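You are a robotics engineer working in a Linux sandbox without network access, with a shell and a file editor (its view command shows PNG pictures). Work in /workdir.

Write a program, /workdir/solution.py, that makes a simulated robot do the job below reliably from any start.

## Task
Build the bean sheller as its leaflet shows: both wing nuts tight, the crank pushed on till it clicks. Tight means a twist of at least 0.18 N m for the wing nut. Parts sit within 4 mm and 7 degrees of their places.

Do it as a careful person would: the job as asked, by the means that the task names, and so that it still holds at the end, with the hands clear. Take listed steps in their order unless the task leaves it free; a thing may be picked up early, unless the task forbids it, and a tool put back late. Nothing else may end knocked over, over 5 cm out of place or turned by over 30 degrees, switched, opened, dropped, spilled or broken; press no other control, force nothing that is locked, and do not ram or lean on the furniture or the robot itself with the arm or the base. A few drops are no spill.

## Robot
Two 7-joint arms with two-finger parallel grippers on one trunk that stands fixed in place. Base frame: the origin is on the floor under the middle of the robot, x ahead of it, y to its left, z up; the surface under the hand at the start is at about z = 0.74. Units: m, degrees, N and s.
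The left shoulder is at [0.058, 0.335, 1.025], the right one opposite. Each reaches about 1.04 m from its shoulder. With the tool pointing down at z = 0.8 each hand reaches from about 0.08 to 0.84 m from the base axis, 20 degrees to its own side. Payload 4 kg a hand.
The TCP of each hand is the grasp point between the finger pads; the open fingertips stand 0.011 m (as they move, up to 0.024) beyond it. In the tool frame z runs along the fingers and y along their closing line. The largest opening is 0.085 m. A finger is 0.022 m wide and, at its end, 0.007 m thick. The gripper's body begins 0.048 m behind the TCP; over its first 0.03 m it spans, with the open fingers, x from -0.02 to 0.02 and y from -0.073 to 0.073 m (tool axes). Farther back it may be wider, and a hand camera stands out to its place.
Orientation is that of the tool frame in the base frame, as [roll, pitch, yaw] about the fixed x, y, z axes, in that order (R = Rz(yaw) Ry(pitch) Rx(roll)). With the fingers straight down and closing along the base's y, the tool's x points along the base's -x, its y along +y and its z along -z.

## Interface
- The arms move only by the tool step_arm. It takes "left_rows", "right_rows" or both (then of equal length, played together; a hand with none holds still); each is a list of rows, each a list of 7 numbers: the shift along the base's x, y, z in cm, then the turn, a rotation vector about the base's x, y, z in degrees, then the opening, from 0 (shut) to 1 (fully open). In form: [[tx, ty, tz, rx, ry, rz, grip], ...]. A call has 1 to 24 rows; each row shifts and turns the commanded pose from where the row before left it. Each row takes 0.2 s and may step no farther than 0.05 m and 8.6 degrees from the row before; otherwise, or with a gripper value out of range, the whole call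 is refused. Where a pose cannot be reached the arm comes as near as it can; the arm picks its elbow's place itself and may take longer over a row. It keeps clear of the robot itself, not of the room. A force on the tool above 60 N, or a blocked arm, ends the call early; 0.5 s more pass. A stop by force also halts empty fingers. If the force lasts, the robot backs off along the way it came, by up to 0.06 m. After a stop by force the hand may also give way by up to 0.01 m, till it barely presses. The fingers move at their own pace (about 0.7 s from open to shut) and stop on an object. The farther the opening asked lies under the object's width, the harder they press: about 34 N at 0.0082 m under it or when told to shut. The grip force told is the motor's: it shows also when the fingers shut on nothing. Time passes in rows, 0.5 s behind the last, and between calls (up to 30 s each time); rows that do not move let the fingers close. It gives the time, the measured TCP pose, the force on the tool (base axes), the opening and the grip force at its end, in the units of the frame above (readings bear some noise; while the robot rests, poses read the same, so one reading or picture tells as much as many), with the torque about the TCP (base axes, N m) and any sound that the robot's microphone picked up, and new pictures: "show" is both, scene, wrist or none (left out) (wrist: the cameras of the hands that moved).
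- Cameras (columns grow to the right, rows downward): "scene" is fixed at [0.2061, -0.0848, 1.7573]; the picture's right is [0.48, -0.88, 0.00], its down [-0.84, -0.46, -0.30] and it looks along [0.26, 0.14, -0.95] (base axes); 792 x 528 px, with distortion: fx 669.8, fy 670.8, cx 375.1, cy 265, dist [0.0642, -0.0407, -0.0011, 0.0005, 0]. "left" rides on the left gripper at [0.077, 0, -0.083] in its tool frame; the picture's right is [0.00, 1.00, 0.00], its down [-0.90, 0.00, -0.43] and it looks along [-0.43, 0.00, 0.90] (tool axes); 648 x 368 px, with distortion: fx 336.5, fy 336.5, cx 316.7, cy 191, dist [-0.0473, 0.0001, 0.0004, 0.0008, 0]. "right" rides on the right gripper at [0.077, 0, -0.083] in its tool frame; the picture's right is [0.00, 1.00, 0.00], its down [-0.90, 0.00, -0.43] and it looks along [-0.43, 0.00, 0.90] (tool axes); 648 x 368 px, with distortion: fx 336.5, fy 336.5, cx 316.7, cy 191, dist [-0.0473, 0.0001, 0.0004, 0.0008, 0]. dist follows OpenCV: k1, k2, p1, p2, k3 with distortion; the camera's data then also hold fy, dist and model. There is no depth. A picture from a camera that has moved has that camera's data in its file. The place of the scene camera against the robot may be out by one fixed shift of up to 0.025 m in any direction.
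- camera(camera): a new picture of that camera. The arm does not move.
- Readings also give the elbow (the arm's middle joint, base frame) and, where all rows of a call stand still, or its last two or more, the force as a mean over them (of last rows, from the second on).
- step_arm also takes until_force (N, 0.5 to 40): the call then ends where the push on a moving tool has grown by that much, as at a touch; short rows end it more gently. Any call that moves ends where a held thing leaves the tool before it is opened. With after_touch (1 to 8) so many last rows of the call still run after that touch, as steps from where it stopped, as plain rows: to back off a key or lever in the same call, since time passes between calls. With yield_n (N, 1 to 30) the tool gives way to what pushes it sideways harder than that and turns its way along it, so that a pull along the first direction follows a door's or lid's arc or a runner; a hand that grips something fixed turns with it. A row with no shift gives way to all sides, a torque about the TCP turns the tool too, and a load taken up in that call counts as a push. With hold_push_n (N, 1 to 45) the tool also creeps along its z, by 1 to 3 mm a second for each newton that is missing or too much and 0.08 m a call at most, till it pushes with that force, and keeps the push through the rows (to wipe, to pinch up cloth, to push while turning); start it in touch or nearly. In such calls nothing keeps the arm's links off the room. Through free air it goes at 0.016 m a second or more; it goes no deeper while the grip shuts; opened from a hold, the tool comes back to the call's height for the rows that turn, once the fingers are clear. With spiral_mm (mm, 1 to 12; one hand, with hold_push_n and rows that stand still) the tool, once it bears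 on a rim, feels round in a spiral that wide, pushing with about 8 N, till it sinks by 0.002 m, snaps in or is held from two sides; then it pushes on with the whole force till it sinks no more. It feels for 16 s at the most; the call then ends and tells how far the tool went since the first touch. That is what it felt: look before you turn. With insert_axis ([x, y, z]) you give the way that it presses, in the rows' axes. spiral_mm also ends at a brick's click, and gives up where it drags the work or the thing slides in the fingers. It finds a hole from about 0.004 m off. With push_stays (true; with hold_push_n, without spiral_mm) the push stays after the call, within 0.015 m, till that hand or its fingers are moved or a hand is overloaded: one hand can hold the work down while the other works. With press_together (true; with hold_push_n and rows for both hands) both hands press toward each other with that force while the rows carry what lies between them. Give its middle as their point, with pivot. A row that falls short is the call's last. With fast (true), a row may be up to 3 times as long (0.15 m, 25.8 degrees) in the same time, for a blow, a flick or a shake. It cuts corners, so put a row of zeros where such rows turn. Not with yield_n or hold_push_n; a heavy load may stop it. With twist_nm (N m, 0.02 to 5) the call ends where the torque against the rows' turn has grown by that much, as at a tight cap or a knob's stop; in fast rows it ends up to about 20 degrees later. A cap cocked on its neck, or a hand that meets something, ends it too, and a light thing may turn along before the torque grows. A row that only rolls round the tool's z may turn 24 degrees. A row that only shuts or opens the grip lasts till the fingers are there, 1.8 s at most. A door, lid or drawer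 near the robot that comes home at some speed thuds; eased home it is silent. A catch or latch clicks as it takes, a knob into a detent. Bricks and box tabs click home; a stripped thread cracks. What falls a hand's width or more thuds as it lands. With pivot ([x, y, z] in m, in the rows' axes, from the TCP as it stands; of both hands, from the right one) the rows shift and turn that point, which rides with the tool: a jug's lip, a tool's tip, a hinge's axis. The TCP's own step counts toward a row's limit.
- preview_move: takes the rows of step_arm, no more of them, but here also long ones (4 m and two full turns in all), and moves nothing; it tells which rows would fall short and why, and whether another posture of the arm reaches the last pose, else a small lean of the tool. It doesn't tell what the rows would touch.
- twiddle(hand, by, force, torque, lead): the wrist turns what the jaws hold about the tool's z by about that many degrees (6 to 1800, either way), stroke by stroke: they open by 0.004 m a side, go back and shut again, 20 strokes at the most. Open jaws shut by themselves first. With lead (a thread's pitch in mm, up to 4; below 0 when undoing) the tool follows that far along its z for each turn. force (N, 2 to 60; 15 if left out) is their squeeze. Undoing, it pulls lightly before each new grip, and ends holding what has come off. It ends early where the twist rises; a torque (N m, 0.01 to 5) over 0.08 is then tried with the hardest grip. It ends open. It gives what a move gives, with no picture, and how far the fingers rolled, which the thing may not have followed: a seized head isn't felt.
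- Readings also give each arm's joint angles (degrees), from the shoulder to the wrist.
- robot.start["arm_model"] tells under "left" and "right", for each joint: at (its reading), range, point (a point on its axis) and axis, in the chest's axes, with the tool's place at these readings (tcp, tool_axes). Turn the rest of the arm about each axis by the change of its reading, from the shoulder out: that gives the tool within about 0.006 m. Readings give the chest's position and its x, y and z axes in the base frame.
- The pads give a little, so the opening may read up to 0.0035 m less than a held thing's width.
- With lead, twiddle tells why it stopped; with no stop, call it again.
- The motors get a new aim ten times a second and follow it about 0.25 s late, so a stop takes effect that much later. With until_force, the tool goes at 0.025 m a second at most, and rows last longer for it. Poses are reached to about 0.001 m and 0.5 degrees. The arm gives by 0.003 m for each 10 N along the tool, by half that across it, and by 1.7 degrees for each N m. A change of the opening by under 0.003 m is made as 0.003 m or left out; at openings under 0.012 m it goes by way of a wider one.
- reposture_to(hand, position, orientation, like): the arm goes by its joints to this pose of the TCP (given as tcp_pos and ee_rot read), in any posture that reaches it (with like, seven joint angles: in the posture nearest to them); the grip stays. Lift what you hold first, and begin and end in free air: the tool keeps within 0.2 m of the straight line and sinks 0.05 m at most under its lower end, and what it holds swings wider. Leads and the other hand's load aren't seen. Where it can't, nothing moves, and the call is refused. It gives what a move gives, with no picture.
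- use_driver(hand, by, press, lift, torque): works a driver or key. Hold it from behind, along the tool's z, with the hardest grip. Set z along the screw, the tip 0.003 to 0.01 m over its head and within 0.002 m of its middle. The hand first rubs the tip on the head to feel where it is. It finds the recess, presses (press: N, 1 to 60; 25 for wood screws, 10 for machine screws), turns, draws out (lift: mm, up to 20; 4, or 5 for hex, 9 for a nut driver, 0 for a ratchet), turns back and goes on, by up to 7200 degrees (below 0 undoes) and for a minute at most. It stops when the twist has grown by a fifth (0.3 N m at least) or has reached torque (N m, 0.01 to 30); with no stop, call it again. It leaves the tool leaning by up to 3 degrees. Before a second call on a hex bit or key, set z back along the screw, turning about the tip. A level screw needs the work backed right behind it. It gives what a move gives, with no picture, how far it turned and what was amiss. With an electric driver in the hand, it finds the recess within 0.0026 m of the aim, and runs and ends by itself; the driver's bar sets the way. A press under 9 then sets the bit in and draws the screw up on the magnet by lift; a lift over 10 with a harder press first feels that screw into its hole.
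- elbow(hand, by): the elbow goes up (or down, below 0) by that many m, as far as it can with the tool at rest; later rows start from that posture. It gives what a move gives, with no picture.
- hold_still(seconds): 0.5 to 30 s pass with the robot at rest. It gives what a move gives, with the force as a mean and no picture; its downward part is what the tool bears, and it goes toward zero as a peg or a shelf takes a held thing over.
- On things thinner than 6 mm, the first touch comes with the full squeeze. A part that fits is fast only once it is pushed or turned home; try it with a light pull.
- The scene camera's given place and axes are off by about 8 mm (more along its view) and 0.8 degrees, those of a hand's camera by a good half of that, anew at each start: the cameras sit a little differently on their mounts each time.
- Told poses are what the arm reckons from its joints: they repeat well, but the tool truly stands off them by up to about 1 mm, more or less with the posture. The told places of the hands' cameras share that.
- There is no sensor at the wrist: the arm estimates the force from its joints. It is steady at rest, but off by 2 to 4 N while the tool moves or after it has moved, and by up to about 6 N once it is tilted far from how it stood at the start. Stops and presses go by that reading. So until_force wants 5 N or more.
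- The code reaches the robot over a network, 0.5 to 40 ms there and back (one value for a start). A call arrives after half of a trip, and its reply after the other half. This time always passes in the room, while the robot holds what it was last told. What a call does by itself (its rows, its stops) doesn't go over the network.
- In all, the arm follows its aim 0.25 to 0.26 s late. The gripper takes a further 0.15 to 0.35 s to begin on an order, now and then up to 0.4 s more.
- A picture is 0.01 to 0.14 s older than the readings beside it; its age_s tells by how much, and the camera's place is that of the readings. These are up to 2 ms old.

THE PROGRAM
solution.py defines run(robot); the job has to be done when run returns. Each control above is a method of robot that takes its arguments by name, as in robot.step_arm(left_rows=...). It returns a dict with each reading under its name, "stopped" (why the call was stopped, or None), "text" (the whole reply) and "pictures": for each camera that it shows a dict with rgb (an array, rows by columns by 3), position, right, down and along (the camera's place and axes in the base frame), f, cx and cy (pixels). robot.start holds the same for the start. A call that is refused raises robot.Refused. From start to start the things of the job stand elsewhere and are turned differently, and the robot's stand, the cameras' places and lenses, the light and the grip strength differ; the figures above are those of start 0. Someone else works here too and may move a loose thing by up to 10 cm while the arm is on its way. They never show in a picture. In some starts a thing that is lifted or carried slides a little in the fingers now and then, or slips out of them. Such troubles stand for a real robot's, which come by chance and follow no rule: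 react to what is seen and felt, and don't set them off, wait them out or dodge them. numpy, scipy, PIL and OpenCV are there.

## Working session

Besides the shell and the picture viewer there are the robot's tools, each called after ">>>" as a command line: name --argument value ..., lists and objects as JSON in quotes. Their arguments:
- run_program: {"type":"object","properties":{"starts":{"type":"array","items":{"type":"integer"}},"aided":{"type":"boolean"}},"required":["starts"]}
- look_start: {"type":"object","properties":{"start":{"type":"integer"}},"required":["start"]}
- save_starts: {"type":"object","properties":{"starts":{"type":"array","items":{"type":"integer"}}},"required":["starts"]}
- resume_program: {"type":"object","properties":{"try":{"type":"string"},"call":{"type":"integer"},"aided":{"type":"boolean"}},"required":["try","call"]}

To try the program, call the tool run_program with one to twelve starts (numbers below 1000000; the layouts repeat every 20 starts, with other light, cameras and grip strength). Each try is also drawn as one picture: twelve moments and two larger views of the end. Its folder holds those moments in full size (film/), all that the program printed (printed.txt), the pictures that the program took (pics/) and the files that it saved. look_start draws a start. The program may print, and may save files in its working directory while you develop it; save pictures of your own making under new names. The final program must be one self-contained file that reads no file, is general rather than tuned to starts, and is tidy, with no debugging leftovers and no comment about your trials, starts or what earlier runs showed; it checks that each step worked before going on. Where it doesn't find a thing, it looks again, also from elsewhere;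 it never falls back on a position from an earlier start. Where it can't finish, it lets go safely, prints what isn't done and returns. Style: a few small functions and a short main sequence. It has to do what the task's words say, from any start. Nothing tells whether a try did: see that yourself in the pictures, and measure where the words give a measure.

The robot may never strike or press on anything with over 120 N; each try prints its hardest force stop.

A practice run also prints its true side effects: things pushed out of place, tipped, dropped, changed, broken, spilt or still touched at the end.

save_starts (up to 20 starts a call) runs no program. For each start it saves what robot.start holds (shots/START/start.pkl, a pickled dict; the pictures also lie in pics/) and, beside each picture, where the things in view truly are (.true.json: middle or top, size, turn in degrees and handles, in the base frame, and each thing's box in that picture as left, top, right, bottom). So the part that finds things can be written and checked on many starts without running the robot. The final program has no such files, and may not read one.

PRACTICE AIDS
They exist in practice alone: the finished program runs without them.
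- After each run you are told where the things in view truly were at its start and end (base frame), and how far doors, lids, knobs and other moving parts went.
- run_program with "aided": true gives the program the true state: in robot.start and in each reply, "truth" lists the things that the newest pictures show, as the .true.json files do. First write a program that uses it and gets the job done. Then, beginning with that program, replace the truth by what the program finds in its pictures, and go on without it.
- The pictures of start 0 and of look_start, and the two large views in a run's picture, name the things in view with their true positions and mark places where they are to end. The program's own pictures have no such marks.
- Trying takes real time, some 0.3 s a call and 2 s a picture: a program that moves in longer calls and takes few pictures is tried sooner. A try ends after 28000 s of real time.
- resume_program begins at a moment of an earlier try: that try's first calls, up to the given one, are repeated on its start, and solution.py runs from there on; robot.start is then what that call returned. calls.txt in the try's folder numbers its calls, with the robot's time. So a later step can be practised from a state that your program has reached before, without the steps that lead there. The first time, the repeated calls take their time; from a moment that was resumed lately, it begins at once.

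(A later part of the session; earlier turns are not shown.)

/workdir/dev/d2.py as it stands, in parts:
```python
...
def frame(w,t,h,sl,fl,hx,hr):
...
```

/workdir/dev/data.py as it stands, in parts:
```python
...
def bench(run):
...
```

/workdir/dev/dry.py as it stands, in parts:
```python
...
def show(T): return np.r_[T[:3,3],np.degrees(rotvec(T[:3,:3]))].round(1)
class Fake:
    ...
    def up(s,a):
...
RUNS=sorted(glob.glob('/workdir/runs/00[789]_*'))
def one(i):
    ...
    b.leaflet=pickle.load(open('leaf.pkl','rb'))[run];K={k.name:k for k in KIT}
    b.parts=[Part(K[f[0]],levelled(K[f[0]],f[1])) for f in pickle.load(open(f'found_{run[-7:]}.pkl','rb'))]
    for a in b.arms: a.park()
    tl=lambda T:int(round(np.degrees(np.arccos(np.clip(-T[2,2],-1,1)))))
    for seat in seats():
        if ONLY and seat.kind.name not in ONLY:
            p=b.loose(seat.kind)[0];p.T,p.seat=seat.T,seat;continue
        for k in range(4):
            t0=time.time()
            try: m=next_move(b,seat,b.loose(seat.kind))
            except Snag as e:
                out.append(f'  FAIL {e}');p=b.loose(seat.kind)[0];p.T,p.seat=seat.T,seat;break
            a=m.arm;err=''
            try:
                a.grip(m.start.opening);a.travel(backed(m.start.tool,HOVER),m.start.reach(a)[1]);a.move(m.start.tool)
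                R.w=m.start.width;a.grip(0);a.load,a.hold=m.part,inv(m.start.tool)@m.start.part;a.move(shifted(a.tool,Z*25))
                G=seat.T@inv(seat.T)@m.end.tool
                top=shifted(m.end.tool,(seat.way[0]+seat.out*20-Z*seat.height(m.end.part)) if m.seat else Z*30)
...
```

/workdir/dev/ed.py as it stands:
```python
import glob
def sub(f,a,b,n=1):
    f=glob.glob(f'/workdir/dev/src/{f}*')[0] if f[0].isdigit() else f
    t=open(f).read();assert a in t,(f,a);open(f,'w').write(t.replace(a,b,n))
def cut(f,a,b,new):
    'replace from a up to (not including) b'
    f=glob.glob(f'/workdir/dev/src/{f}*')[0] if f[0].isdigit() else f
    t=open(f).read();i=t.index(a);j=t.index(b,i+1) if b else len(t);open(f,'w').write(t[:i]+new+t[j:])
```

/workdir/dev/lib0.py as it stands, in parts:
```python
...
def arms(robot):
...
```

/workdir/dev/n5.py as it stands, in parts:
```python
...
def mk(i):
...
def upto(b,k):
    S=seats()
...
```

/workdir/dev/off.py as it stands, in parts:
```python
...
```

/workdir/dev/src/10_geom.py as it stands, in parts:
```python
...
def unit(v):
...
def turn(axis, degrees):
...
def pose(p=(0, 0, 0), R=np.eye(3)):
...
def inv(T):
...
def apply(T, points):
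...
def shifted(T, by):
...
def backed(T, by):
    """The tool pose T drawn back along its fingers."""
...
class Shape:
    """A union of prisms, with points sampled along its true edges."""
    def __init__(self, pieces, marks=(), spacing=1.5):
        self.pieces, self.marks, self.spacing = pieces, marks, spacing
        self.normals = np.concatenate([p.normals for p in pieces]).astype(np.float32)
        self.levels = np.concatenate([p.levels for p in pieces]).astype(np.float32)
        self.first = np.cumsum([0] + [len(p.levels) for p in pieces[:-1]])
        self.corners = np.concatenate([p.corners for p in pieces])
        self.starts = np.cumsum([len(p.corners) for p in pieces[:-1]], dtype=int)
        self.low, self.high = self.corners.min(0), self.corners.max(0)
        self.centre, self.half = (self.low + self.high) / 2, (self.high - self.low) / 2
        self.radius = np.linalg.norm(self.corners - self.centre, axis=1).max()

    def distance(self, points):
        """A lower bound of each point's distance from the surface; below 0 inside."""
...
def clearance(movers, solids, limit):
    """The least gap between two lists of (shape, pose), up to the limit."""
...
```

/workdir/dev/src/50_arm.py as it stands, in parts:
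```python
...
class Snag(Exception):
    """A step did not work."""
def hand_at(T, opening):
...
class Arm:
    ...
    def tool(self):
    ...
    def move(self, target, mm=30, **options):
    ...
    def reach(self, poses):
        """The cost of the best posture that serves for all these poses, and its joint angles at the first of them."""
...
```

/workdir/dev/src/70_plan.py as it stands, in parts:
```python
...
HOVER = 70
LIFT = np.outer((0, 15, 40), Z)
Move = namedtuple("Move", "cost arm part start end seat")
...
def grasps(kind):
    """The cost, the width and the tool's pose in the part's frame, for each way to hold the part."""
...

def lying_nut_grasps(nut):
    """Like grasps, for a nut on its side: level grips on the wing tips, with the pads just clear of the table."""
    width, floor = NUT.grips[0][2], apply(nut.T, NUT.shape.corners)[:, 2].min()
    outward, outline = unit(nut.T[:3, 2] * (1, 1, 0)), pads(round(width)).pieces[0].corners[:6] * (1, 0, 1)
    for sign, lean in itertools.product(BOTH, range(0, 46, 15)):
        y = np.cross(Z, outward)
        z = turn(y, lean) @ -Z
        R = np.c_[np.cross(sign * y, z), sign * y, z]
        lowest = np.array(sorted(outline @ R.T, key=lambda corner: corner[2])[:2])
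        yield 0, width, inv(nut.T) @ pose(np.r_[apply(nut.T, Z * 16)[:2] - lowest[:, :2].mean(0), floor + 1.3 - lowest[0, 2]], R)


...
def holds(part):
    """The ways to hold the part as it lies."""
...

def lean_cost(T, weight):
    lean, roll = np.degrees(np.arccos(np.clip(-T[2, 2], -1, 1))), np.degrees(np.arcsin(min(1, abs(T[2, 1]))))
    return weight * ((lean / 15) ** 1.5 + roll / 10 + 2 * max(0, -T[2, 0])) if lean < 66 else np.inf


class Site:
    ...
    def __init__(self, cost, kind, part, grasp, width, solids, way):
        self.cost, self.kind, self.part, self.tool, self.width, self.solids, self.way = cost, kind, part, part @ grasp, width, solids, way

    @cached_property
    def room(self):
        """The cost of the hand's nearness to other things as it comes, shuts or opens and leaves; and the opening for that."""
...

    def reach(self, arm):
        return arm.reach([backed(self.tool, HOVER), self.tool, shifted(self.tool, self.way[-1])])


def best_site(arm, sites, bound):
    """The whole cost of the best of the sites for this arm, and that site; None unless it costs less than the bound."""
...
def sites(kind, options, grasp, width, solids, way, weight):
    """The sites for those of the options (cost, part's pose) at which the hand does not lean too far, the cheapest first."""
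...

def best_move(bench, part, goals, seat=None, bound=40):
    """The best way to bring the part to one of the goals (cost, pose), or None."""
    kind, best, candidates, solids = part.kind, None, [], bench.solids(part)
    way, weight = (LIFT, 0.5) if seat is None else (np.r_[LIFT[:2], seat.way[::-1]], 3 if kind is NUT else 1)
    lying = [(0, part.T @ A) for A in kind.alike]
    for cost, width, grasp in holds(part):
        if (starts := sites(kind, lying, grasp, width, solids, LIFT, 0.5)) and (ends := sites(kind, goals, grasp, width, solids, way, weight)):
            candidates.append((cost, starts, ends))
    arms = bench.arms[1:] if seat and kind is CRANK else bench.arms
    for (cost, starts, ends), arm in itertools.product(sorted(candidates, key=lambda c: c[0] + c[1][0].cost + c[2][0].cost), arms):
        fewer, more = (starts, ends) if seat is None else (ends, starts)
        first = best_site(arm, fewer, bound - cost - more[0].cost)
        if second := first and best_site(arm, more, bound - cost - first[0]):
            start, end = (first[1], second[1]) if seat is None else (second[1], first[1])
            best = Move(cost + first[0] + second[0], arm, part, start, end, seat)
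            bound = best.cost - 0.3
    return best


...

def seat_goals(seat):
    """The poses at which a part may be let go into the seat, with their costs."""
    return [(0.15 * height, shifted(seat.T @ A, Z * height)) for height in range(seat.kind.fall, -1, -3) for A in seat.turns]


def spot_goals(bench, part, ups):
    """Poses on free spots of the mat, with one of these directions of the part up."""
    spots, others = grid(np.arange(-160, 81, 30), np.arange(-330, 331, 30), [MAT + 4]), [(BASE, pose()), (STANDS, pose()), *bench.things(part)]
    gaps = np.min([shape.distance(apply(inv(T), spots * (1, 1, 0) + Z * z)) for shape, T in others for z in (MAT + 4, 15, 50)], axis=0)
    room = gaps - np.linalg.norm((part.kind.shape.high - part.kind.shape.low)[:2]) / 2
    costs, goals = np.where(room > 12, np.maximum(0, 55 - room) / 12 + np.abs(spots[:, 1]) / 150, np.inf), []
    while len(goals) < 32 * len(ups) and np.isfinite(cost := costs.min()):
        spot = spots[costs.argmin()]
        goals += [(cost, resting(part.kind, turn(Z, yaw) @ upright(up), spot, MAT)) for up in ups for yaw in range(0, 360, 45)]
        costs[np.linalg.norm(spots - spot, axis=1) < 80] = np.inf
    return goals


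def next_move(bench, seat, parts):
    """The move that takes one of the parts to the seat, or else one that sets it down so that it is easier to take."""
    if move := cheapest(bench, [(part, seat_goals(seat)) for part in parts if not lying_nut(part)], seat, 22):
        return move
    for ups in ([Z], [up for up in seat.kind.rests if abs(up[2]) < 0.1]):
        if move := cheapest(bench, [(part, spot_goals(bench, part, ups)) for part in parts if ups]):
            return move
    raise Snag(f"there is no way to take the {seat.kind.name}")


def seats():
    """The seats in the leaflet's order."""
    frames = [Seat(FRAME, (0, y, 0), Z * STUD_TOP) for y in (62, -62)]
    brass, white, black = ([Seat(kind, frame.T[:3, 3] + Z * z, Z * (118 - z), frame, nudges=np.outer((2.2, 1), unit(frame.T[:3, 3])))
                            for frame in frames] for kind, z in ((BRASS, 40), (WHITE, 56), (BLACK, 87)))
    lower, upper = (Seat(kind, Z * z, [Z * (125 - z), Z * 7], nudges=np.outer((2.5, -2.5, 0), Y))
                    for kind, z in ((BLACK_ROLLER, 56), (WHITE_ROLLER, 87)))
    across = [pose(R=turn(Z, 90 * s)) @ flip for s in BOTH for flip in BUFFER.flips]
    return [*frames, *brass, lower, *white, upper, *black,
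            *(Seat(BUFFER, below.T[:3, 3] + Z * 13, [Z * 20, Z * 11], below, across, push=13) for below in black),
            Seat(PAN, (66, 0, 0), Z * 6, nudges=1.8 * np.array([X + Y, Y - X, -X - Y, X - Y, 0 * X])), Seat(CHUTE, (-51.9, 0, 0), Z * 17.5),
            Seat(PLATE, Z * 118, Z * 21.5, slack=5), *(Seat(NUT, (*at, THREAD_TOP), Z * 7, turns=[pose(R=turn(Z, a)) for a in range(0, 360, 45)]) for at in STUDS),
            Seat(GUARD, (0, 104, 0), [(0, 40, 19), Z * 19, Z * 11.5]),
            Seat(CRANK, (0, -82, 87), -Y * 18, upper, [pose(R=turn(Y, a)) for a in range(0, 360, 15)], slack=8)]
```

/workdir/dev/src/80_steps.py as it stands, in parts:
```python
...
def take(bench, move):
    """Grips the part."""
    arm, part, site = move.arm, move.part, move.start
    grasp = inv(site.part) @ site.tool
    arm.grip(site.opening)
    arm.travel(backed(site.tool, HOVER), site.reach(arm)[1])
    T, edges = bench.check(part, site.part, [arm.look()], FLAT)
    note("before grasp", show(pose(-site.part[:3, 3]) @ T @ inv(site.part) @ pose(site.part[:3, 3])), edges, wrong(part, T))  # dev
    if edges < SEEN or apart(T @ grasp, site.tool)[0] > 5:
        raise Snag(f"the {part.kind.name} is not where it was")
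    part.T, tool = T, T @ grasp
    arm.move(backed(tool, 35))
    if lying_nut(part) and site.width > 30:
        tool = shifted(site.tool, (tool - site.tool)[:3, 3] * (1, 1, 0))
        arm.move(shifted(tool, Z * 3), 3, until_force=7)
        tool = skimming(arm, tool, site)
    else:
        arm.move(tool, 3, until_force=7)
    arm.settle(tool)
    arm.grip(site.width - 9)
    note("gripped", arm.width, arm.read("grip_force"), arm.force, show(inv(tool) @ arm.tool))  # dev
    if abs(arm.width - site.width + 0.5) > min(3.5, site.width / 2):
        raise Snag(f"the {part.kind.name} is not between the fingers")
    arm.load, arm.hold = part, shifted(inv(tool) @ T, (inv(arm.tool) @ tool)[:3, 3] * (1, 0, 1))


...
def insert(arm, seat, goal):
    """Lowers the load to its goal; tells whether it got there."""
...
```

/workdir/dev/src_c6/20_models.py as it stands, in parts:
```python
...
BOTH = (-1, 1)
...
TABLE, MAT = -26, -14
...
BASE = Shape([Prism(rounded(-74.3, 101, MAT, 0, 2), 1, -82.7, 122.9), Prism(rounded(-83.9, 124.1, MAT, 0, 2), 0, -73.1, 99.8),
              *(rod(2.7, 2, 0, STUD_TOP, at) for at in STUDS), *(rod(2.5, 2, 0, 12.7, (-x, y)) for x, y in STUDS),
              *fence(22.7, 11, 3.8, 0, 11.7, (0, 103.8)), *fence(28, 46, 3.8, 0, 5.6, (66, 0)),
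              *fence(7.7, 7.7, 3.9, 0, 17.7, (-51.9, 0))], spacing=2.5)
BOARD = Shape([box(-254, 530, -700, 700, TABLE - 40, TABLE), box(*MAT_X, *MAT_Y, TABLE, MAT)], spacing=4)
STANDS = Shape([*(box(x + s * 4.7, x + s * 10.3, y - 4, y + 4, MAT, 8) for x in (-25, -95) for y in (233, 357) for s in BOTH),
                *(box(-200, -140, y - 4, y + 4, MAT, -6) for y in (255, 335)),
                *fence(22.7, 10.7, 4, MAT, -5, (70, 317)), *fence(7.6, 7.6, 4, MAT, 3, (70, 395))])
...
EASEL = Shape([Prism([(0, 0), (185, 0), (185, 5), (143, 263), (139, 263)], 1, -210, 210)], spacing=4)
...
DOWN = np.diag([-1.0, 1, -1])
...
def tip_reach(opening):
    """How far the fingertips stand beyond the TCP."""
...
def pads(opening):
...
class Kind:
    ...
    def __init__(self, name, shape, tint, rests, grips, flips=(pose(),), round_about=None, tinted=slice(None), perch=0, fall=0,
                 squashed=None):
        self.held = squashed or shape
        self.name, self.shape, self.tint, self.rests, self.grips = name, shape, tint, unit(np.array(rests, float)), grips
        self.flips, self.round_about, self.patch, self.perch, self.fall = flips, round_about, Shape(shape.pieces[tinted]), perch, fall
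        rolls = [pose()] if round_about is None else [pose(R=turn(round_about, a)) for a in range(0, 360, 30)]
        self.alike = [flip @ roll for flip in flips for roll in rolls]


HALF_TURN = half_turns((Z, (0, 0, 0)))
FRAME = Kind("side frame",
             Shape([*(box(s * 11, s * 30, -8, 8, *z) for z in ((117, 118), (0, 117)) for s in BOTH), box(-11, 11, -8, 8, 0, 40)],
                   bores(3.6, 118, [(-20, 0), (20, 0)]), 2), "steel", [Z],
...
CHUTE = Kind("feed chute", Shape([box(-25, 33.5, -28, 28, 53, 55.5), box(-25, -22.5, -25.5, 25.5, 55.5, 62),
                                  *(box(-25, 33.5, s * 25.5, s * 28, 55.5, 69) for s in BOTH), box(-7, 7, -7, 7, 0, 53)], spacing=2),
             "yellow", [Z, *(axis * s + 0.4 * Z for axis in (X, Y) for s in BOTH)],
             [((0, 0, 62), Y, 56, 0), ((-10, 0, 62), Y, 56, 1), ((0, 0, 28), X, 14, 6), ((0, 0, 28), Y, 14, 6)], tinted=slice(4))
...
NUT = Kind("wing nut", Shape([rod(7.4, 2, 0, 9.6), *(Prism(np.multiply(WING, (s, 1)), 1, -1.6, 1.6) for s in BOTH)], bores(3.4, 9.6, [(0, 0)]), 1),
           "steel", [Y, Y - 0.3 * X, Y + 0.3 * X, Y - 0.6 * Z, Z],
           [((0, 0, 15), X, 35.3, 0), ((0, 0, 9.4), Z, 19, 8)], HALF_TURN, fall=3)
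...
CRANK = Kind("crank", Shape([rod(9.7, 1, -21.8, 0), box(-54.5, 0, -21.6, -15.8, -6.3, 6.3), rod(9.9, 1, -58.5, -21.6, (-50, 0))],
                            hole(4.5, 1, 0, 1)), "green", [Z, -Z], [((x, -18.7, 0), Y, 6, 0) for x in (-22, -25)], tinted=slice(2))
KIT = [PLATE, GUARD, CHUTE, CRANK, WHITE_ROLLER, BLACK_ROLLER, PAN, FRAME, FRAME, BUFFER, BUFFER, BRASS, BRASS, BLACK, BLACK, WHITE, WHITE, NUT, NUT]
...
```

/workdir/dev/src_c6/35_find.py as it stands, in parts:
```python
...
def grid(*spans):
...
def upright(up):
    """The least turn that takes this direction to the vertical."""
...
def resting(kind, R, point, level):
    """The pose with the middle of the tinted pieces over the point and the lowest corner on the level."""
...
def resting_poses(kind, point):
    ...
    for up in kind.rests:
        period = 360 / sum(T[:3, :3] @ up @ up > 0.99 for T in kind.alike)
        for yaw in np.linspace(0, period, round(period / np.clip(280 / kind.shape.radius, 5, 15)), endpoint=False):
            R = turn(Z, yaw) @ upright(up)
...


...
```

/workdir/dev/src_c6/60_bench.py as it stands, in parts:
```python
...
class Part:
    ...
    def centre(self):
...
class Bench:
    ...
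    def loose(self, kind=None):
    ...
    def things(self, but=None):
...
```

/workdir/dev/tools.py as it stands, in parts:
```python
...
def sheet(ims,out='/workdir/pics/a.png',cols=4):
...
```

```bash
cd /workdir/dev; export OMP_NUM_THREADS=1; grep " crank  .*fall" dry.txt | cut -c1-150; cat > k3.py <<'EOF'
from n5 import *
from off import tell
for i,run in enumerate(RUNS):
    if run[-2:] not in sys.argv[1:]: continue
    b,R=mk(i);S=upto(b,18)
    for k in (15,16): S[k].part.T=pose((*S[k].T[:2,3],126),turn(Z,60))
    p=b.loose(CRANK)[0];print(run[-2:],-b.arms[1].chain.frame[:2,3].round(),show(p.T))
    solids=b.solids(p);seat=S[18];way=np.r_[LIFT[:2], seat.way[::-1]];rows=[]
    for cost,w,g in holds(p):
        st=sites(CRANK,[(0,p.T)],g,w,solids,LIFT,.5)
        if not st or cost>1: continue
        for e in sites(CRANK,seat_goals(seat),g,w,solids,way,1):
            rows.append((e.cost+e.room[0],st[0].cost+st[0].room[0],[ (st[0].reach(a)[0],e.reach(a)[0]) for a in b.arms],e,st[0]))
    rows=[r for r in rows if np.isfinite(r[0]+r[1])]
    for r in sorted(rows,key=lambda r:r[0]+r[1])[:14]: print('  end %.1f start %.1f'%r[:2],np.round(r[2],1).tolist(),'z',r[3].tool[:3,2].round(2),'x',r[3].tool[:3,0].round(2),'start z',r[4].tool[:3,2].round(2))
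EOF
python3 k3.py 21 34
```

```text
  crank         r cost 13.3 (1.5 2.0) w 6 open 22 22 lean 15 45 tip [-24. -19.  -5.] fall 0 4.7s 
  crank         r cost 14.8 (0.0 2.7) w 6 open 22 22 lean 0 45 tip [-25. -19.  -3.] fall 0 6.3s 
  crank         r cost 13.4 (1.4 2.0) w 6 open 22 22 lean 15 45 tip [-24. -19.  -5.] fall 0 4.2s 
  crank         r cost 16.8 (0.0 2.7) w 6 open 22 22 lean 0 45 tip [-25. -19.  -3.] fall 0 5.8s 
  crank         r cost 18.0 (0.0 2.7) w 6 open 22 22 lean 0 45 tip [-25. -19.  -3.] fall 0 5.7s SNAG no clear way for the right hand
  crank         r cost 17.4 (0.9 2.3) w 6 open 22 22 lean 30 30 tip [-19. -19.  -1.] fall 0 5.0s 
  crank         r cost 13.4 (0.0 2.7) w 6 open 22 22 lean 0 45 tip [-25. -19.  -3.] fall 0 4.1s 
  crank         r cost 13.7 (0.0 2.7) w 6 open 22 22 lean 0 45 tip [-25. -19.  -3.] fall 0 5.0s 
  crank         r cost 15.2 (0.0 2.7) w 6 open 22 22 lean 0 45 tip [-25. -19.  -3.] fall 0 5.8s 
  crank         r cost 13.5 (0.0 2.7) w 6 open 22 22 lean 0 45 tip [-25. -19.  -3.] fall 0 4.6s 
  crank         r cost 14.5 (0.0 2.7) w 6 open 22 22 lean 0 45 tip [-25. -19.  -3.] fall 0 5.3s 
  crank         r cost 17.3 (0.0 2.7) w 6 open 22 22 lean 0 45 tip [-25. -19.  -3.] fall 0 5.6s 
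  crank         r cost 13.4 (0.0 2.7) w 6 open 22 22 lean 0 45 tip [-25. -19.  -3.] fall 0 4.2s 
  crank         r cost 17.5 (0.0 2.7) w 6 open 22 22 lean 1 45 tip [-25. -19.  -3.] fall 0 5.7s 
  crank         r cost 17.4 (0.0 2.7) w 6 open 22 22 lean 0 45 tip [-25. -19.  -3.] fall 0 5.8s 
21 [ 502. -110.] [-119.8 -185.    -4.    -0.2   -0.4   -0.1]
34 [452. -60.] [-119.8 -185.1   -4.3    0.3   -0.2    0.2]
```

```bash
cd /workdir/dev; export OMP_NUM_THREADS=1; cat > k4.py <<'EOF'
from n5 import *
for i,run in enumerate(RUNS):
    if run[-2:] not in sys.argv[1:]: continue
    b,R=mk(i);S=upto(b,18);a=b.arms[1]
    print(run[-2:],-a.chain.frame[:2,3].round(),'leaflet',b.leaflet[:2,3].round())
    for lean in range(-75,76,15):
        out=[]
        for f in (0,180):
            T=pose((-25*np.sign(lean+1),-100,95),turn(Y,-lean)@turn(Z,f)@DOWN)
            c,j=a.reach([backed(T,70),T,shifted(T,-Y*18)]);c1,j1=a.reach([T])
            out.append(f"{c:5.1f} {c1:5.1f} {'' if j1 is None else j1.round()} camz {T[2,0]:.1f}")
        print('  ',lean,*out,sep=' | ')
print(a.chain.limits)
EOF
python3 k4.py 21 34 36
```

```text
21 [ 502. -110.] leaflet [176.  74.]
   | -75 |   inf   inf  camz 1.0 |   inf   inf  camz -1.0
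   | -60 |   inf   inf  camz 0.9 |   inf   inf  camz -0.9
   | -45 |   inf   inf  camz 0.7 |   inf   inf  camz -0.7
   | -30 |   2.7   1.5 [ -3.  60. -35.  59.  18.  97. 153.] camz 0.5 |   1.8   0.7 [  8.  56.  -7.  59.  -1.  95. -13.] camz -0.5
   | -15 |   1.1   1.0 [ -5.  48. -32.  78.  19.  75. 151.] camz 0.3 |   0.5   0.5 [ 12.  44.   0.  78.  -3.  73. -11.] camz -0.3
   | 0 |   0.8   0.8 [  1.  31. -22. 104.  16.  47. 149.] camz 0.0 |   0.4   0.5 [ 16.  30.   0. 104.   0.  46. -16.] camz 0.0
   | 15 |   0.9   1.0 [  9.  24. -14. 119.  26.  26. 136.] camz -0.3 |   0.7   0.8 [  9.  24. -14. 119.  26.  26. -43.] camz 0.3
   | 30 |   3.2   3.1 [ -6.  27. -40. 133.  97.  30.  63.] camz -0.5 |   3.0   2.9 [  -6.   27.  -40.  133.   97.   30. -117.] camz 0.5
   | 45 |   inf   inf  camz -0.7 |   inf   inf  camz 0.7
   | 60 |   inf   inf  camz -0.9 |   inf   inf  camz 0.9
   | 75 |   inf   inf  camz -1.0 |   inf   inf  camz 1.0
34 [452. -60.] leaflet [178.  58.]
   | -75 |   inf   inf  camz 1.0 |   inf   inf  camz -1.0
   | -60 |   inf   inf  camz 0.9 |   inf   inf  camz -0.9
   | -45 |   inf   3.5 [ 10.  64. -13.  52.  -3. 108. 159.] camz 0.7 |   inf   3.3 [ 10.  64. -13.  52.  -3. 108. -21.] camz -0.7
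   | -30 |   1.5   1.1 [  2.  54. -30.  70.  11.  89. 150.] camz 0.5 |   1.0   0.7 [ 13.  51.  -8.  70.  -3.  88. -18.] camz -0.5
   | -15 |   0.9   0.9 [  4.  43. -26.  86.  12.  69. 149.] camz 0.3 |   0.6   0.6 [ 14.  41.  -9.  86.   1.  68. -21.] camz -0.3
   | 0 |   0.8   0.9 [ 16.  27. -12. 110.   8.  44. 147.] camz 0.0 |   0.6   0.7 [ 16.  27. -12. 110.   8.  44. -33.] camz 0.0
   | 15 |   1.1   1.3 [  8.  23. -29. 123.  42.  30. 110.] camz -0.3 |   0.9   1.0 [  8.  23. -29. 123.  42.  30. -70.] camz 0.3
   | 30 |   3.9   3.9 [ 15.  23. -30. 136.  92.  30.  53.] camz -0.5 |   3.7   3.7 [  15.   23.  -30.  136.   92.   30. -127.] camz 0.5
   | 45 |   inf   inf  camz -0.7 |   inf   inf  camz 0.7
   | 60 |   inf   inf  camz -0.9 |   inf   inf  camz 0.9
   | 75 |   inf   inf  camz -1.0 |   inf   inf  camz 1.0
36 [554.  89.] leaflet [166.  17.]
   | -75 |   inf   inf  camz 1.0 |   inf   inf  camz -1.0
   | -60 |   inf   inf  camz 0.9 |   inf   inf  camz -0.9
   | -45 |   inf   inf  camz 0.7 |   inf   inf  camz -0.7
   | -30 |   inf   inf  camz 0.5 |   inf   inf  camz -0.5
   | -15 |   2.9   0.9 [ 26.  62.  -7.  40.  -2.  92. 150.] camz 0.3 |   2.6   0.7 [ 26.  62.  -7.  40.  -2.  92. -30.] camz -0.3
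   | 0 |   0.7   0.8 [ 34.  44.   0.  75.   0.  60. 146.] camz 0.0 |   0.5   0.5 [ 34.  44.   0.  75.   0.  60. -34.] camz 0.0
   | 15 |   0.8   0.9 [ 40.  38.   0.  91.  15.  40. 130.] camz -0.3 |   0.6   0.7 [ 40.  38.   0.  91.  15.  40. -50.] camz 0.3
   | 30 |   1.0   1.1 [ 46.  35.   0. 104.  50.  28.  92.] camz -0.5 |   0.8   0.8 [ 46.  35.   0. 104.  50.  28. -88.] camz 0.5
   | 45 |   1.2   1.2 [ 52.  38.   0. 114.  95.  34.  42.] camz -0.7 |   0.9   1.0 [  52.   38.    0.  114.   95.   34. -138.] camz 0.7
   | 60 |   1.3   1.2 [ 52.  46.  -8. 120. 114.  58.  18.] camz -0.9 |   1.4   1.3 [  31.   53.  -39.  120.  117.   79. -151.] camz 0.9
   | 75 |   1.4   1.2 [ 62.  57.   0. 121. 118.  74.   2.] camz -1.0 |   2.0   1.7 [ 62.  57.   0. 121. -62. -74.   2.] camz 1.0
[[-175.  175.]
 [-126.  126.]
 [-175.  175.]
 [   2.  145.]
 [-175.  175.]
 [-117.  117.]
 [-175.  175.]]
```

```bash
cd /workdir/dev; export OMP_NUM_THREADS=1; cat > k5.py <<'EOF'
from n5 import *
b,R=mk(0);S=upto(b,18);p=b.loose(CRANK)[0]
fix=[(BASE,pose())]+[(q.kind.shape,q.T) for q in b.parts if q.seat and q.kind is not NUT]
G=[]
for x,a,bite in itertools.product((-19,-21,-23,-25,-27),range(-45,46,5),(-1,1,3,6)):
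    g=pose((x,-18.7,0),turn(Y,-a)@DOWN)@pose((0,0,bite-tip_reach(6)))
    # pad cover of the arm
    pts=grid(np.arange(-54,-9.),[-18.7],np.arange(-6,6.1));q=apply(inv(g),pts);cover=((abs(q[:,0])<10.85)&(q[:,2]<tip_reach(6)-np.maximum(0,abs(q[:,0])-7.85))).sum()
    hub=Shape([CRANK.shape.pieces[0],CRANK.shape.pieces[2]])
    gap=min(clearance(hand_at(backed(g,by),o),[(hub,pose())],5) for by in (0,10,20) for o in (7,16))
    if gap>1.5: G.append((x,a,bite,cover,gap,g))
print(len(G))
def one(lean):
  out=[]
  for x,a,bite,cover,gap,g in G:
    if cover<110: continue
    P=pose((0,-83,87),turn(Y,a-lean));T=P@g
    base=min(clearance(hand_at(backed(T,by),o),fix,6) for by,o in ((0,6),(0,12),(12,12)))
    if base<1: continue
    n=[min(clearance(hand_at(backed(T,by),o),[(NUT.shape,pose((-20,-62,126),turn(Z,y)))],base) for by,o in ((0,6),(0,12),(12,12))) for y in range(0,180,30)]
    out.append((min(min(n),gap),x,a,bite,cover,round(gap,1),np.round(n,1)))
  return f'lean {lean}\n'+'\n'.join('   '+str(o[1:]) for o in sorted(out,key=lambda o:-o[0]-o[4]/200)[:5])
from multiprocessing import Pool
with Pool(2) as P:
  for t in P.imap(one,(-35,-30,-22,-15,0,15,22,30,35,45)): print(t.replace('np.float32','').replace('np.int64','').replace('array',''))
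EOF
time python3 k5.py
```

```text
151
lean -35
   (-19, 35, -1, (144), (4.2), ([3.8, 3.8, 3.8, 3.8, 3.8, 3.8], dtype=float32))
   (-23, 25, -1, (125), (3.7), ([3.4, 3.4, 3.4, 3.4, 3.4, 3.4], dtype=float32))
   (-21, 30, -1, (133), (4.4), ([3.3, 3.3, 3.3, 3.3, 3.3, 3.3], dtype=float32))
   (-19, 40, 1, (197), (2.9), ([3.8, 3.8, 3.8, 3.8, 3.8, 3.8], dtype=float32))
   (-19, 40, -1, (161), (3.0), ([5., 5., 5., 5., 5., 5.], dtype=float32))
lean -30
   (-19, 35, -1, (144), (4.2), ([4.6, 4.6, 4.6, 4.6, 4.6, 3.9], dtype=float32))
   (-21, 30, -1, (133), (4.4), ([4.9, 4.9, 4.9, 4.9, 3.8, 4.5], dtype=float32))
   (-23, 25, -1, (125), (3.7), ([5.3, 5.5, 5.5, 5.5, 4.3, 4.3], dtype=float32))
   (-19, 40, 1, (197), (2.9), ([3.6, 3.6, 3.6, 3.6, 3.6, 3.6], dtype=float32))
   (-21, 35, 1, (187), (2.9), ([4. , 4. , 4. , 4. , 4. , 3.6], dtype=float32))
lean -22
   (-21, 35, -1, (144), (2.9), ([4.1, 6. , 6. , 4.4, 2.5, 2.5]))
   (-19, 40, -1, (161), (3.0), ([4. , 6. , 6. , 6. , 2.4, 2.6]))
   (-23, 30, -1, (133), (2.6), ([3.8, 6. , 6. , 2.8, 2. , 2. ]))
   (-19, 35, -1, (144), (4.2), ([3. , 6. , 6. , 5.3, 1.4, 1.4]))
   (-19, 40, 1, (197), (2.9), ([2.6, 5.7, 6. , 5.4, 0.8, 0.8]))
lean -15
   (-19, 40, -1, (161), (3.0), ([ 2.1,  4.8,  5.8,  0.5, -0.5, -0.1], dtype=float32))
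   (-21, 35, -1, (144), (2.9), ([ 2. ,  4.9,  4.2,  0.3, -0.7, -0.2], dtype=float32))
   (-23, 30, -1, (133), (2.6), ([ 1.5,  4.8,  2.9, -0.2, -1.2, -0.7], dtype=float32))
   (-19, 35, -1, (144), (4.2), ([ 0.9,  4.2,  4.8, -0.4, -1.7, -1.3], dtype=float32))
   (-19, 40, 1, (197), (2.9), ([ 0.2,  4.6,  4.8, -0.1, -2.4, -2. ], dtype=float32))
lean 0
   (-19, 40, -1, (161), (3.0), ([-0. , -0.9, -5.1, -5.8, -5.3, -3.3], dtype=float32))
   (-21, 35, -1, (144), (2.9), ([-0.2, -2.7, -5.5, -6. , -5.5, -3.4], dtype=float32))
   (-23, 30, -1, (133), (2.6), ([-0.7, -3.6, -6. , -6.5, -6. , -3.6], dtype=float32))
   (-19, 35, -1, (144), (4.2), ([-0.9, -0.7, -6.1, -7.1, -6.5, -4.5], dtype=float32))
   (-19, 40, 1, (197), (2.9), ([-0.9, -0.9, -6.2, -7.7, -7.2, -5.2], dtype=float32))
lean 15
   (-19, 40, -1, (161), (3.0), ([ -2.1,  -9.8, -10.2,  -9.2,  -0.1,  -0.7], dtype=float32))
   (-21, 35, -1, (144), (2.9), ([ -2.2,  -9.9, -10.4,  -7.2,  -1.5,   0.6], dtype=float32))
lean 22
   (-25, 20, -1, (121), (2.7), ([-1. , -1. , -1.2, -1. , -1. , -1. ], dtype=float32))
   (-25, 20, 1, (163), (2.7), ([-2., -2., -2., -2., -2., -2.], dtype=float32))
   (-25, 15, -1, (115), (3.3), ([-2., -2., -2., -2., -2., -2.], dtype=float32))
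   (-25, 25, 1, (168), (1.9), ([-5. , -3.6, -1.2, -0.7, -0.7, -0.7], dtype=float32))
   (-25, 25, 3, (210), (1.9), ([-2.4, -5.5, -2.4, -2.4, -2.4, -2.4], dtype=float32))
lean 30
   (-27, 5, -1, (111), (2.3), ([0.1, 1.4, 1.9, 1.9, 1.9, 1.9], dtype=float32))
   (-27, 10, 1, (157), (1.9), ([-0.2,  1.1,  1.8,  1.8,  1.8,  1.8], dtype=float32))
   (-27, 10, -1, (112), (1.9), ([-0.2,  1.1,  2.1,  2.1,  2.1,  2.1], dtype=float32))
   (-23, 30, 3, (219), (2.6), ([-1. , -0.6, -0.8,  1.1,  1.1,  0.1], dtype=float32))
   (-23, 30, 1, (175), (2.6), ([-1. , -0.9, -0.8,  1.6,  1.4,  1. ], dtype=float32))
lean 35
   (-25, 10, -1, (112), (3.9), ([3. , 3.4, 3.4, 3.4, 3.4, 3.4], dtype=float32))
   (-25, 15, 1, (158), (3.4), ([2.5, 3.1, 3.1, 3.1, 3.1, 3.1], dtype=float32))
   (-25, 15, 3, (202), (3.4), ([2.3, 2.3, 2.3, 2.3, 2.3, 2.3], dtype=float32))
   (-25, 15, -1, (115), (3.3), ([2.5, 3.3, 3.3, 3.3, 3.3, 3.3], dtype=float32))
   (-25, 10, 1, (157), (3.9), ([2.3, 2.3, 2.3, 2.3, 2.3, 2.3], dtype=float32))
lean 45
   (-21, 25, -1, (125), 5, ([6., 6., 6., 6., 6., 6.], dtype=float32))
   (-23, 15, -1, (115), 5, ([5.7, 5.7, 5.7, 5.7, 5.7, 5.7], dtype=float32))
   (-23, 20, 1, (163), (4.6), ([5.7, 5.7, 5.7, 5.7, 5.7, 5.7], dtype=float32))
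   (-23, 20, -1, (121), (4.6), ([6, 6, 6, 6, 6, 6]))
   (-23, 10, -1, (112), (4.6), ([4.7, 4.7, 4.7, 4.7, 4.7, 4.7], dtype=float32))
real	0m4.397s
user	0m6.699s
sys	0m0.064s
```

```bash
cd /workdir/dev; export OMP_NUM_THREADS=1; cat > /tmp/p3.py <<'EOF'
import sys; sys.path.insert(0,'/workdir/dev')
from ed import *
sub('20','''"green", [Z, -Z], [((x, -18.7, 0), Y, 6, 0) for x in (-22, -25)], tinted=slice(2))''','''"green", [Z, -Z], [], tinted=slice(2))''')
cut('70','def lying_nut_grasps','def lean_cost','''@cache
def crank_grasps():
    """Like grasps, for the crank: across its arm, between the hub and the handle, so that it can be pushed on."""
    choices = ((0, -25, 0, 3), (0, -25, 15, 3), (1, -23, 22, 1), (1, -19, 40, 1), (2, -20, 35, 0))
    return [(cost, 6, pose((x, -18.7, 0), turn(X, side) @ turn(Y, -lean) @ turn(Z, way) @ DOWN) @ pose(Z * (bite - tip_reach(6))))
            for (cost, x, lean, bite), side, way in itertools.product(choices, (0, 180), (0, 180))]


def lying_nut_grasps(T):
    """Like grasps, for a nut on its side at T: level grips on the wing tips, with the pads just clear of the table."""
    width, lowest = NUT.grips[0][2], apply(T, NUT.shape.corners)[:, 2].min()
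    floor, y = min((TABLE, MAT, 0), key=lambda level: abs(level - lowest)), unit(np.cross(Z, T[:3, 2]))
    for sign, lean in itertools.product(BOTH, range(0, 46, 15)):
        z = turn(y, lean) @ -Z
        R = np.c_[np.cross(sign * y, z), sign * y, z]
        edge = np.array(sorted(pads(round(width)).pieces[0].corners[:6] * (1, 0, 1) @ R.T, key=lambda corner: corner[2])[:2])
        yield 0, width, inv(T) @ pose(np.r_[apply(T, Z * 16)[:2] - edge[:, :2].mean(0), floor + 1.8 - edge[0, 2]], R)


def lying_nut(kind, T):
    return kind is NUT and T[2, 2] < 0.7


def holds(kind, T):
    """The ways to hold the part as it lies at T."""
    if lying_nut(kind, T):
        return [*lying_nut_grasps(T), *((cost + 3, width, grasp) for cost, width, grasp in grasps(NUT) if abs(T[2, 0]) > 0.15 or width < 30)]
    return crank_grasps() if kind is CRANK else grasps(kind)


''')
sub('70','''        self.cost, self.kind, self.part, self.tool, self.width, self.solids, self.way = cost, kind, part, part @ grasp, width, solids, way
''','''        self.cost, self.kind, self.part, self.tool, self.width, self.solids, self.way = cost, kind, part, part @ grasp, width, solids, way
        self.reach = cache(lambda arm: arm.reach([backed(self.tool, HOVER), self.tool, shifted(self.tool, way[-1])]))
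''')
sub('70','''
    def reach(self, arm):
        return arm.reach([backed(self.tool, HOVER), self.tool, shifted(self.tool, self.way[-1])])
''','')
cut('70','def best_move','def seat_goals','''class Errand:
    """The task of bringing a part to one of the goals (cost, pose): at the seat if there is one, else on the mat."""

    def __init__(self, bench, part, goals, seat=None):
        self.bench, self.part, self.goals, self.seat = bench, part, goals, seat
        self.solids, self.known, self.bound = bench.solids(part), {}, 22 if seat else 35

    def ends(self, grasp, width):
        kind, seat, key = self.part.kind, self.seat, grasp.round(2).tobytes()
        if key not in self.known:
            way, weight = (LIFT, 0.5) if seat is None else (np.r_[LIFT[:2], seat.way[::-1]], 3 if kind is NUT else 1)
            self.known[key] = sites(kind, self.goals, grasp, width, self.solids, way, weight)
        return self.known[key]

    def best_move(self, T, bound):
        """The best way to do it if the part lies at T, or None if there is none that costs less than the bound."""
        kind, best, candidates = self.part.kind, None, []
        lying = [(0, T @ A) for A in kind.alike]
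        for cost, width, grasp in [] if self.seat and lying_nut(kind, T) else holds(kind, T):
            if (starts := sites(kind, lying, grasp, width, self.solids, LIFT, 0.5)) and (ends := self.ends(grasp, width)):
                candidates.append((cost, starts, ends))
        arms = self.bench.arms[1:] if self.seat and kind is CRANK else self.bench.arms
        for (cost, starts, ends), arm in itertools.product(sorted(candidates, key=lambda c: c[0] + c[1][0].cost + c[2][0].cost), arms):
            fewer, more = (ends, starts) if self.seat else (starts, ends)
            first = best_site(arm, fewer, bound - cost - more[0].cost)
            if second := first and best_site(arm, more, bound - cost - first[0]):
                start, end = (second[1], first[1]) if self.seat else (first[1], second[1])
                best = Move(cost + first[0] + second[0], arm, self.part, start, end, self.seat)
                bound = best.cost - 0.3
        return best

    def prelude(self, ups):
        """The errand of setting the part down, with one of these directions up, so that this one becomes easy."""
        goals = [(cost + move.cost, T) for cost, T in spot_goals(self.bench, self.part, ups) if (move := self.best_move(T, self.bound - 3))]
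        least = min((cost for cost, _ in goals), default=0)
        return Errand(self.bench, self.part, [(cost - least, T) for cost, T in goals])


def cheapest(errands):
    best = None
    for errand in errands:
        best = errand.best_move(errand.part.T, best.cost if best else errand.bound) or best
    return best


''')
cut('70','def spot_goals','def seats','''def spot_goals(bench, part, ups):
    """Poses on free spots of the mat, with one of these directions of the part up."""
    kind, others = part.kind, [(BASE, pose()), (STANDS, pose()), *bench.things(part)]
    spots = grid(np.arange(-160, 81, 30), np.arange(-330, 331, 30), [MAT + 4])
    gaps = np.min([shape.distance(apply(inv(T), spots * (1, 1, 0) + Z * z)) for shape, T in others for z in (MAT + 4, 15, 50)], axis=0)
    room = gaps - np.linalg.norm(kind.shape.half[:2])
    costs, goals = np.where(room > 12, np.maximum(0, 55 - room) / 12 + np.abs(spots[:, 1]) / 150, np.inf), []
    turns = [turn(Z, yaw) @ upright(up) for up in ups for yaw in np.arange(0, kind.period(up), 45)]
    for _ in range(4):
        if np.isfinite(cost := costs.min()):
            spot = spots[costs.argmin()]
            goals += [(cost, resting(kind, R, spot, MAT)) for R in turns]
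            costs[np.linalg.norm(spots - spot, axis=1) < 80] = np.inf
    return goals


def next_move(bench, seat, parts):
    """The move that takes one of the parts to the seat, or else the first of two or three moves that do."""
    errands = [Errand(bench, part, seat_goals(seat), seat) for part in parts]
    for ups in ([Z], [up for up in seat.kind.rests if np.abs(up).max() > 0.99 or seat.kind is CHUTE], []):
        if move := cheapest(errands):
            return move
        errands = [errand.prelude(ups) for errand in errands]
    raise Snag(f"there is no way to take the {seat.kind.name}")


''')
sub('70',"for a in range(0, 360, 15)], slack=8)","for a in range(0, 360, 5)], slack=8)")
sub('20','''        self.alike = [flip @ roll for flip in flips for roll in rolls]
''','''        self.alike = [flip @ roll for flip in flips for roll in rolls]

    def period(self, up):
        """The least turn about this direction that leaves the part as it is."""
        return 360 / sum(T[:3, :3] @ up @ up > 0.99 for T in self.alike)
''')
sub('35','''        period = 360 / sum(T[:3, :3] @ up @ up > 0.99 for T in kind.alike)
''','''        period = kind.period(up)
''')
sub('80',"    if lying_nut(part) and site.width > 30:","    if lying_nut(part.kind, T) and site.width > 30 and abs(site.tool[2, 1]) < 0.05:")
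sub('dry.py','''            t0=time.time()
''','''            t0=time.time()
''')
EOF
python3 /tmp/p3.py; grep -n "period\|spot_goals" src/*; nohup python3 dry.py $(seq 0 19) > dry.txt 2>&1 &
sleep 500; grep -n "start\|FAIL\|SNAG\|LIMIT\|Error" /workdir/dev/dry.txt | cut -c1-200
```

```text
src/20_models.py:106:    def period(self, up):
src/35_find.py:38:        period = kind.period(up)
src/35_find.py:39:        for yaw in np.linspace(0, period, round(period / np.clip(280 / kind.shape.radius, 5, 15)), endpoint=False):
src/70_plan.py:156:        goals = [(cost + move.cost, T) for cost, T in spot_goals(self.bench, self.part, ups) if (move := self.best_move(T, self.bound - 3))]
src/70_plan.py:173:def spot_goals(bench, part, ups):
src/70_plan.py:180:    turns = [turn(Z, yaw) @ upright(up) for up in ups for yaw in np.arange(0, kind.period(up), 45)]
src/80_steps.py:335:    options = sites(kind, spot_goals(bench, arm.load, kind.rests), inv(arm.hold), arm.width, bench.solids(), LIFT, 0.5)
1:_start6 sim 517 cpu 36
23:start20 sim 540 cpu 33
45:start21 sim 541 cpu 66
64:  FAIL there is no way to take the wing nut
70:start22 sim 576 cpu 61
95:start23 sim 615 cpu 91
120:start24 sim 536 cpu 60
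139:  wing nut      l cost 21.5 (2.2 1.2) w 35.3 open 51.3 51.3 lean 45 45 tip [-0. -0.  8.] spot [-160.    0.] 2.6s SNAG no clear way for the left hand
144:start25 sim 565 cpu 40
151:  FAIL there is no way to take the white bearing
166:  crank         r cost 13.5 (0.0 2.7) w 6 open 22 22 lean 0 45 tip [-25. -19.  -3.] fall 0 1.7s SNAG no clear way for the right hand
167:start27 sim 596 cpu 55
192:start28 sim 597 cpu 99
216:start29 sim 532 cpu 78
223:  FAIL there is no way to take the white bearing
238:  FAIL there is no way to take the gear guard
240:start30 sim 501 cpu 50
252:  FAIL there is no way to take the red buffer
262:start31 sim 567 cpu 80
282:  FAIL there is no way to take the wing nut
287:start32 sim 520 cpu 53
308:  FAIL there is no way to take the gear guard
310:start33 sim 633 cpu 66
315:  FAIL there is no way to take the black roller
```

```bash
cd /workdir/dev; export OMP_NUM_THREADS=1; grep -n "start\|FAIL\|SNAG\|LIMIT\|Error" dry.txt | tail -22 | cut -c1-200; pgrep -f dry.py; cat > /tmp/p4.py <<'EOF'
import sys; sys.path.insert(0,'/workdir/dev')
from ed import *
sub('70',"self.known[key] = sites(kind, self.goals, grasp,","self.known[key] = sites(kind, self.goals, grasp,")
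sub('70',"[(cost - least, T) for cost, T in goals])","[(cost - least, T @ A) for cost, T in goals for A in self.part.kind.alike])")
sub('80',"    options = sites(kind, spot_goals(bench, arm.load, kind.rests), inv(arm.hold),","    goals = [(cost, T @ A) for cost, T in spot_goals(bench, arm.load, kind.rests) for A in kind.alike]\n    options = sites(kind, goals, inv(arm.hold),")
EOF
grep -q "for A in self.part.kind.alike" src/70_plan.py || python3 /tmp/p4.py; grep -n "alike" src/70_plan.py src/80_steps.py
```

```text
166:  crank         r cost 13.5 (0.0 2.7) w 6 open 22 22 lean 0 45 tip [-25. -19.  -3.] fall 0 1.7s SNAG no clear way for the right hand
167:start27 sim 596 cpu 55
192:start28 sim 597 cpu 99
216:start29 sim 532 cpu 78
223:  FAIL there is no way to take the white bearing
238:  FAIL there is no way to take the gear guard
240:start30 sim 501 cpu 50
252:  FAIL there is no way to take the red buffer
262:start31 sim 567 cpu 80
282:  FAIL there is no way to take the wing nut
287:start32 sim 520 cpu 53
308:  FAIL there is no way to take the gear guard
310:start33 sim 633 cpu 66
315:  FAIL there is no way to take the black roller
333:start34 sim 606 cpu 162
337:  FAIL there is no way to take the brass bearing
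353:  FAIL there is no way to take the wing nut
359:start35 sim 559 cpu 79
384:start36 sim 547 cpu 53
408:start37 sim 541 cpu 41
431:start38 sim 574 cpu 36
454:start39 sim 603 cpu 45
src/70_plan.py:23:        self.way, self.turns, self.nudges = np.array(way, float).reshape(-1, 3), turns or kind.alike, nudges
src/70_plan.py:140:        lying = [(0, T @ A) for A in kind.alike]
src/70_plan.py:158:        return Errand(self.bench, self.part, [(cost - least, T @ A) for cost, T in goals for A in self.part.kind.alike])
src/80_steps.py:335:    goals = [(cost, T @ A) for cost, T in spot_goals(bench, arm.load, kind.rests) for A in kind.alike]
```

```bash
cd /workdir/dev; export OMP_NUM_THREADS=1; cat > k6.py <<'EOF'
from n5 import *
ims=[]
def top(b,p):
    k=2.0;c=p.centre;im=np.full((400,400,3),255,np.uint8)
    P=lambda q:np.int32(np.c_[200-(q[:,1]-c[1])*k,200-(q[:,0]-c[0])*k])
    for sh,T,col in [(BOARD,pose(),(200,160,100)),(EASEL,b.leaflet,(0,0,255)),(BASE,pose(),(0,160,0)),(STANDS,pose(),(120,120,120))]+[(q.kind.shape,q.T,(255,0,0) if q is p else (0,0,0)) for q in b.parts]:
        for pc in sh.pieces: cv2.polylines(im,[cv2.convexHull(P(apply(T,pc.corners)))],True,col,1,cv2.LINE_AA)
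    return im
for tag,k in (('21',16),('31',16),('34',16),('25',6),('29',6),('29',17),('32',17),('30',11),('33',4),('34',3)):
    i=[r[-2:] for r in RUNS].index(tag);b,R=mk(i);S=seats();kind=S[k].kind
    for s in S[:k]:
        if s.kind is not kind: p=b.loose(s.kind)[0];p.T,p.seat,s.part=s.T,s,p
    worst=None
    for p in b.loose(kind):
        solids=b.solids(p);rows=[]
        for cost,w,g in holds(kind,p.T):
            for st in sites(kind,[(cost,p.T@A) for A in kind.alike],g,w,solids,LIFT,.5):
                if st.cost<14 and np.isfinite(st.room[0]): rows.append((st.cost+st.room[0],min(st.reach(a)[0] for a in b.arms),w))
        ok=[r for r in rows if np.isfinite(r[1])]
        print(tag,kind.name,p.centre.round(),'up',p.T[2,:3].round(2),'origin',(-b.arms[1].chain.frame[:2,3]).round(),'free',len(rows),'reach',len(ok),np.round(sorted(ok,key=lambda r:r[0]+r[1])[:2],1).tolist(),flush=True)
        if worst is None or len(ok)<worst[0]: worst=(len(ok),p)
    im=top(b,worst[1]);cv2.putText(im,f'{tag} {kind.name}',(5,20),0,.6,(200,0,200),2);ims.append(im)
sheet(ims,cols=4)
EOF
time python3 k6.py
```

```text
21 wing nut [ -25. -208.   -6.] up [-0.  1. -0.] origin [ 502. -110.] free 5 reach 5 [[2.2, 0.4, 35.3], [2.2, 0.6, 35.3]]
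21 wing nut [  25. -416.  -17.] up [0.36 0.93 0.06] origin [ 502. -110.] free 0 reach 0 []
31 wing nut [ -72. -391.   -7.] up [-0.01  1.   -0.  ] origin [553. -11.] free 10 reach 6 [[2.2, 0.4, 35.3], [2.2, 0.6, 35.3]]
31 wing nut [  79. -412.  -17.] up [0.48 0.8  0.36] origin [553. -11.] free 0 reach 0 []
34 wing nut [ -68. -416.  -18.] up [0.37 0.93 0.04] origin [452. -60.] free 2 reach 2 [[18.0, 0.6, 19.0], [17.9, 0.8, 19.0]]
34 wing nut [-162. -100.   -7.] up [ 0.01  1.   -0.02] origin [452. -60.] free 7 reach 7 [[2.7, 1.0, 35.3], [3.0, 0.8, 35.3]]
25 white bearing [ 145. -242.  -14.] up [-0.01  1.    0.01] origin [502. -11.] free 29 reach 29 [[8.0, 1.0, 28.0], [8.6, 0.8, 28.0]]
25 white bearing [  23. -245.    1.] up [-0.  0.  1.] origin [502. -11.] free 388 reach 314 [[0.0, 0.7, 24.0], [0.0, 1.0, 24.0]]
29 white bearing [  40. -322.    1.] up [-0.  0.  1.] origin [553.  90.] free 455 reach 326 [[0.0, 0.5, 24.0], [0.0, 0.8, 24.0]]
29 white bearing [ 155. -242.  -14.] up [0.   1.   0.01] origin [553.  90.] free 0 reach 0 []
29 gear guard [200. 259.  -4.] up [-1. -0. -0.] origin [553.  90.] free 0 reach 0 []
32 gear guard [227. 214. -12.] up [ 0.02 -1.    0.01] origin [503.  89.] free 0 reach 0 []
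30 red buffer [  18. -360.   -6.] up [-0.  0.  1.] origin [554.  40.] free 1714 reach 1400 [[0.7, 0.5, 16.0], [0.7, 0.5, 16.0]]
30 red buffer [ 136. -348.  -18.] up [ 0. -1. -0.] origin [554.  40.] free 98 reach 54 [[3.5, 0.7, 16.0], [3.5, 0.7, 16.0]]
33 black roller [-25. 307.   6.] up [ 0.   -0.01  1.  ] origin [554.  40.] free 6 reach 0 []
34 brass bearing [ 144. -285.  -14.] up [-0.    1.    0.01] origin [452. -60.] free 4 reach 4 [[15.5, 0.6, 16.0], [15.6, 0.8, 16.0]]
34 brass bearing [  87. -217.   -7.] up [ 0.   -0.01  1.  ] origin [452. -60.] free 159 reach 146 [[2.8, 0.6, 24.0], [2.7, 0.9, 24.0]]
real	0m25.644s
user	0m25.121s
sys	0m0.133s
```

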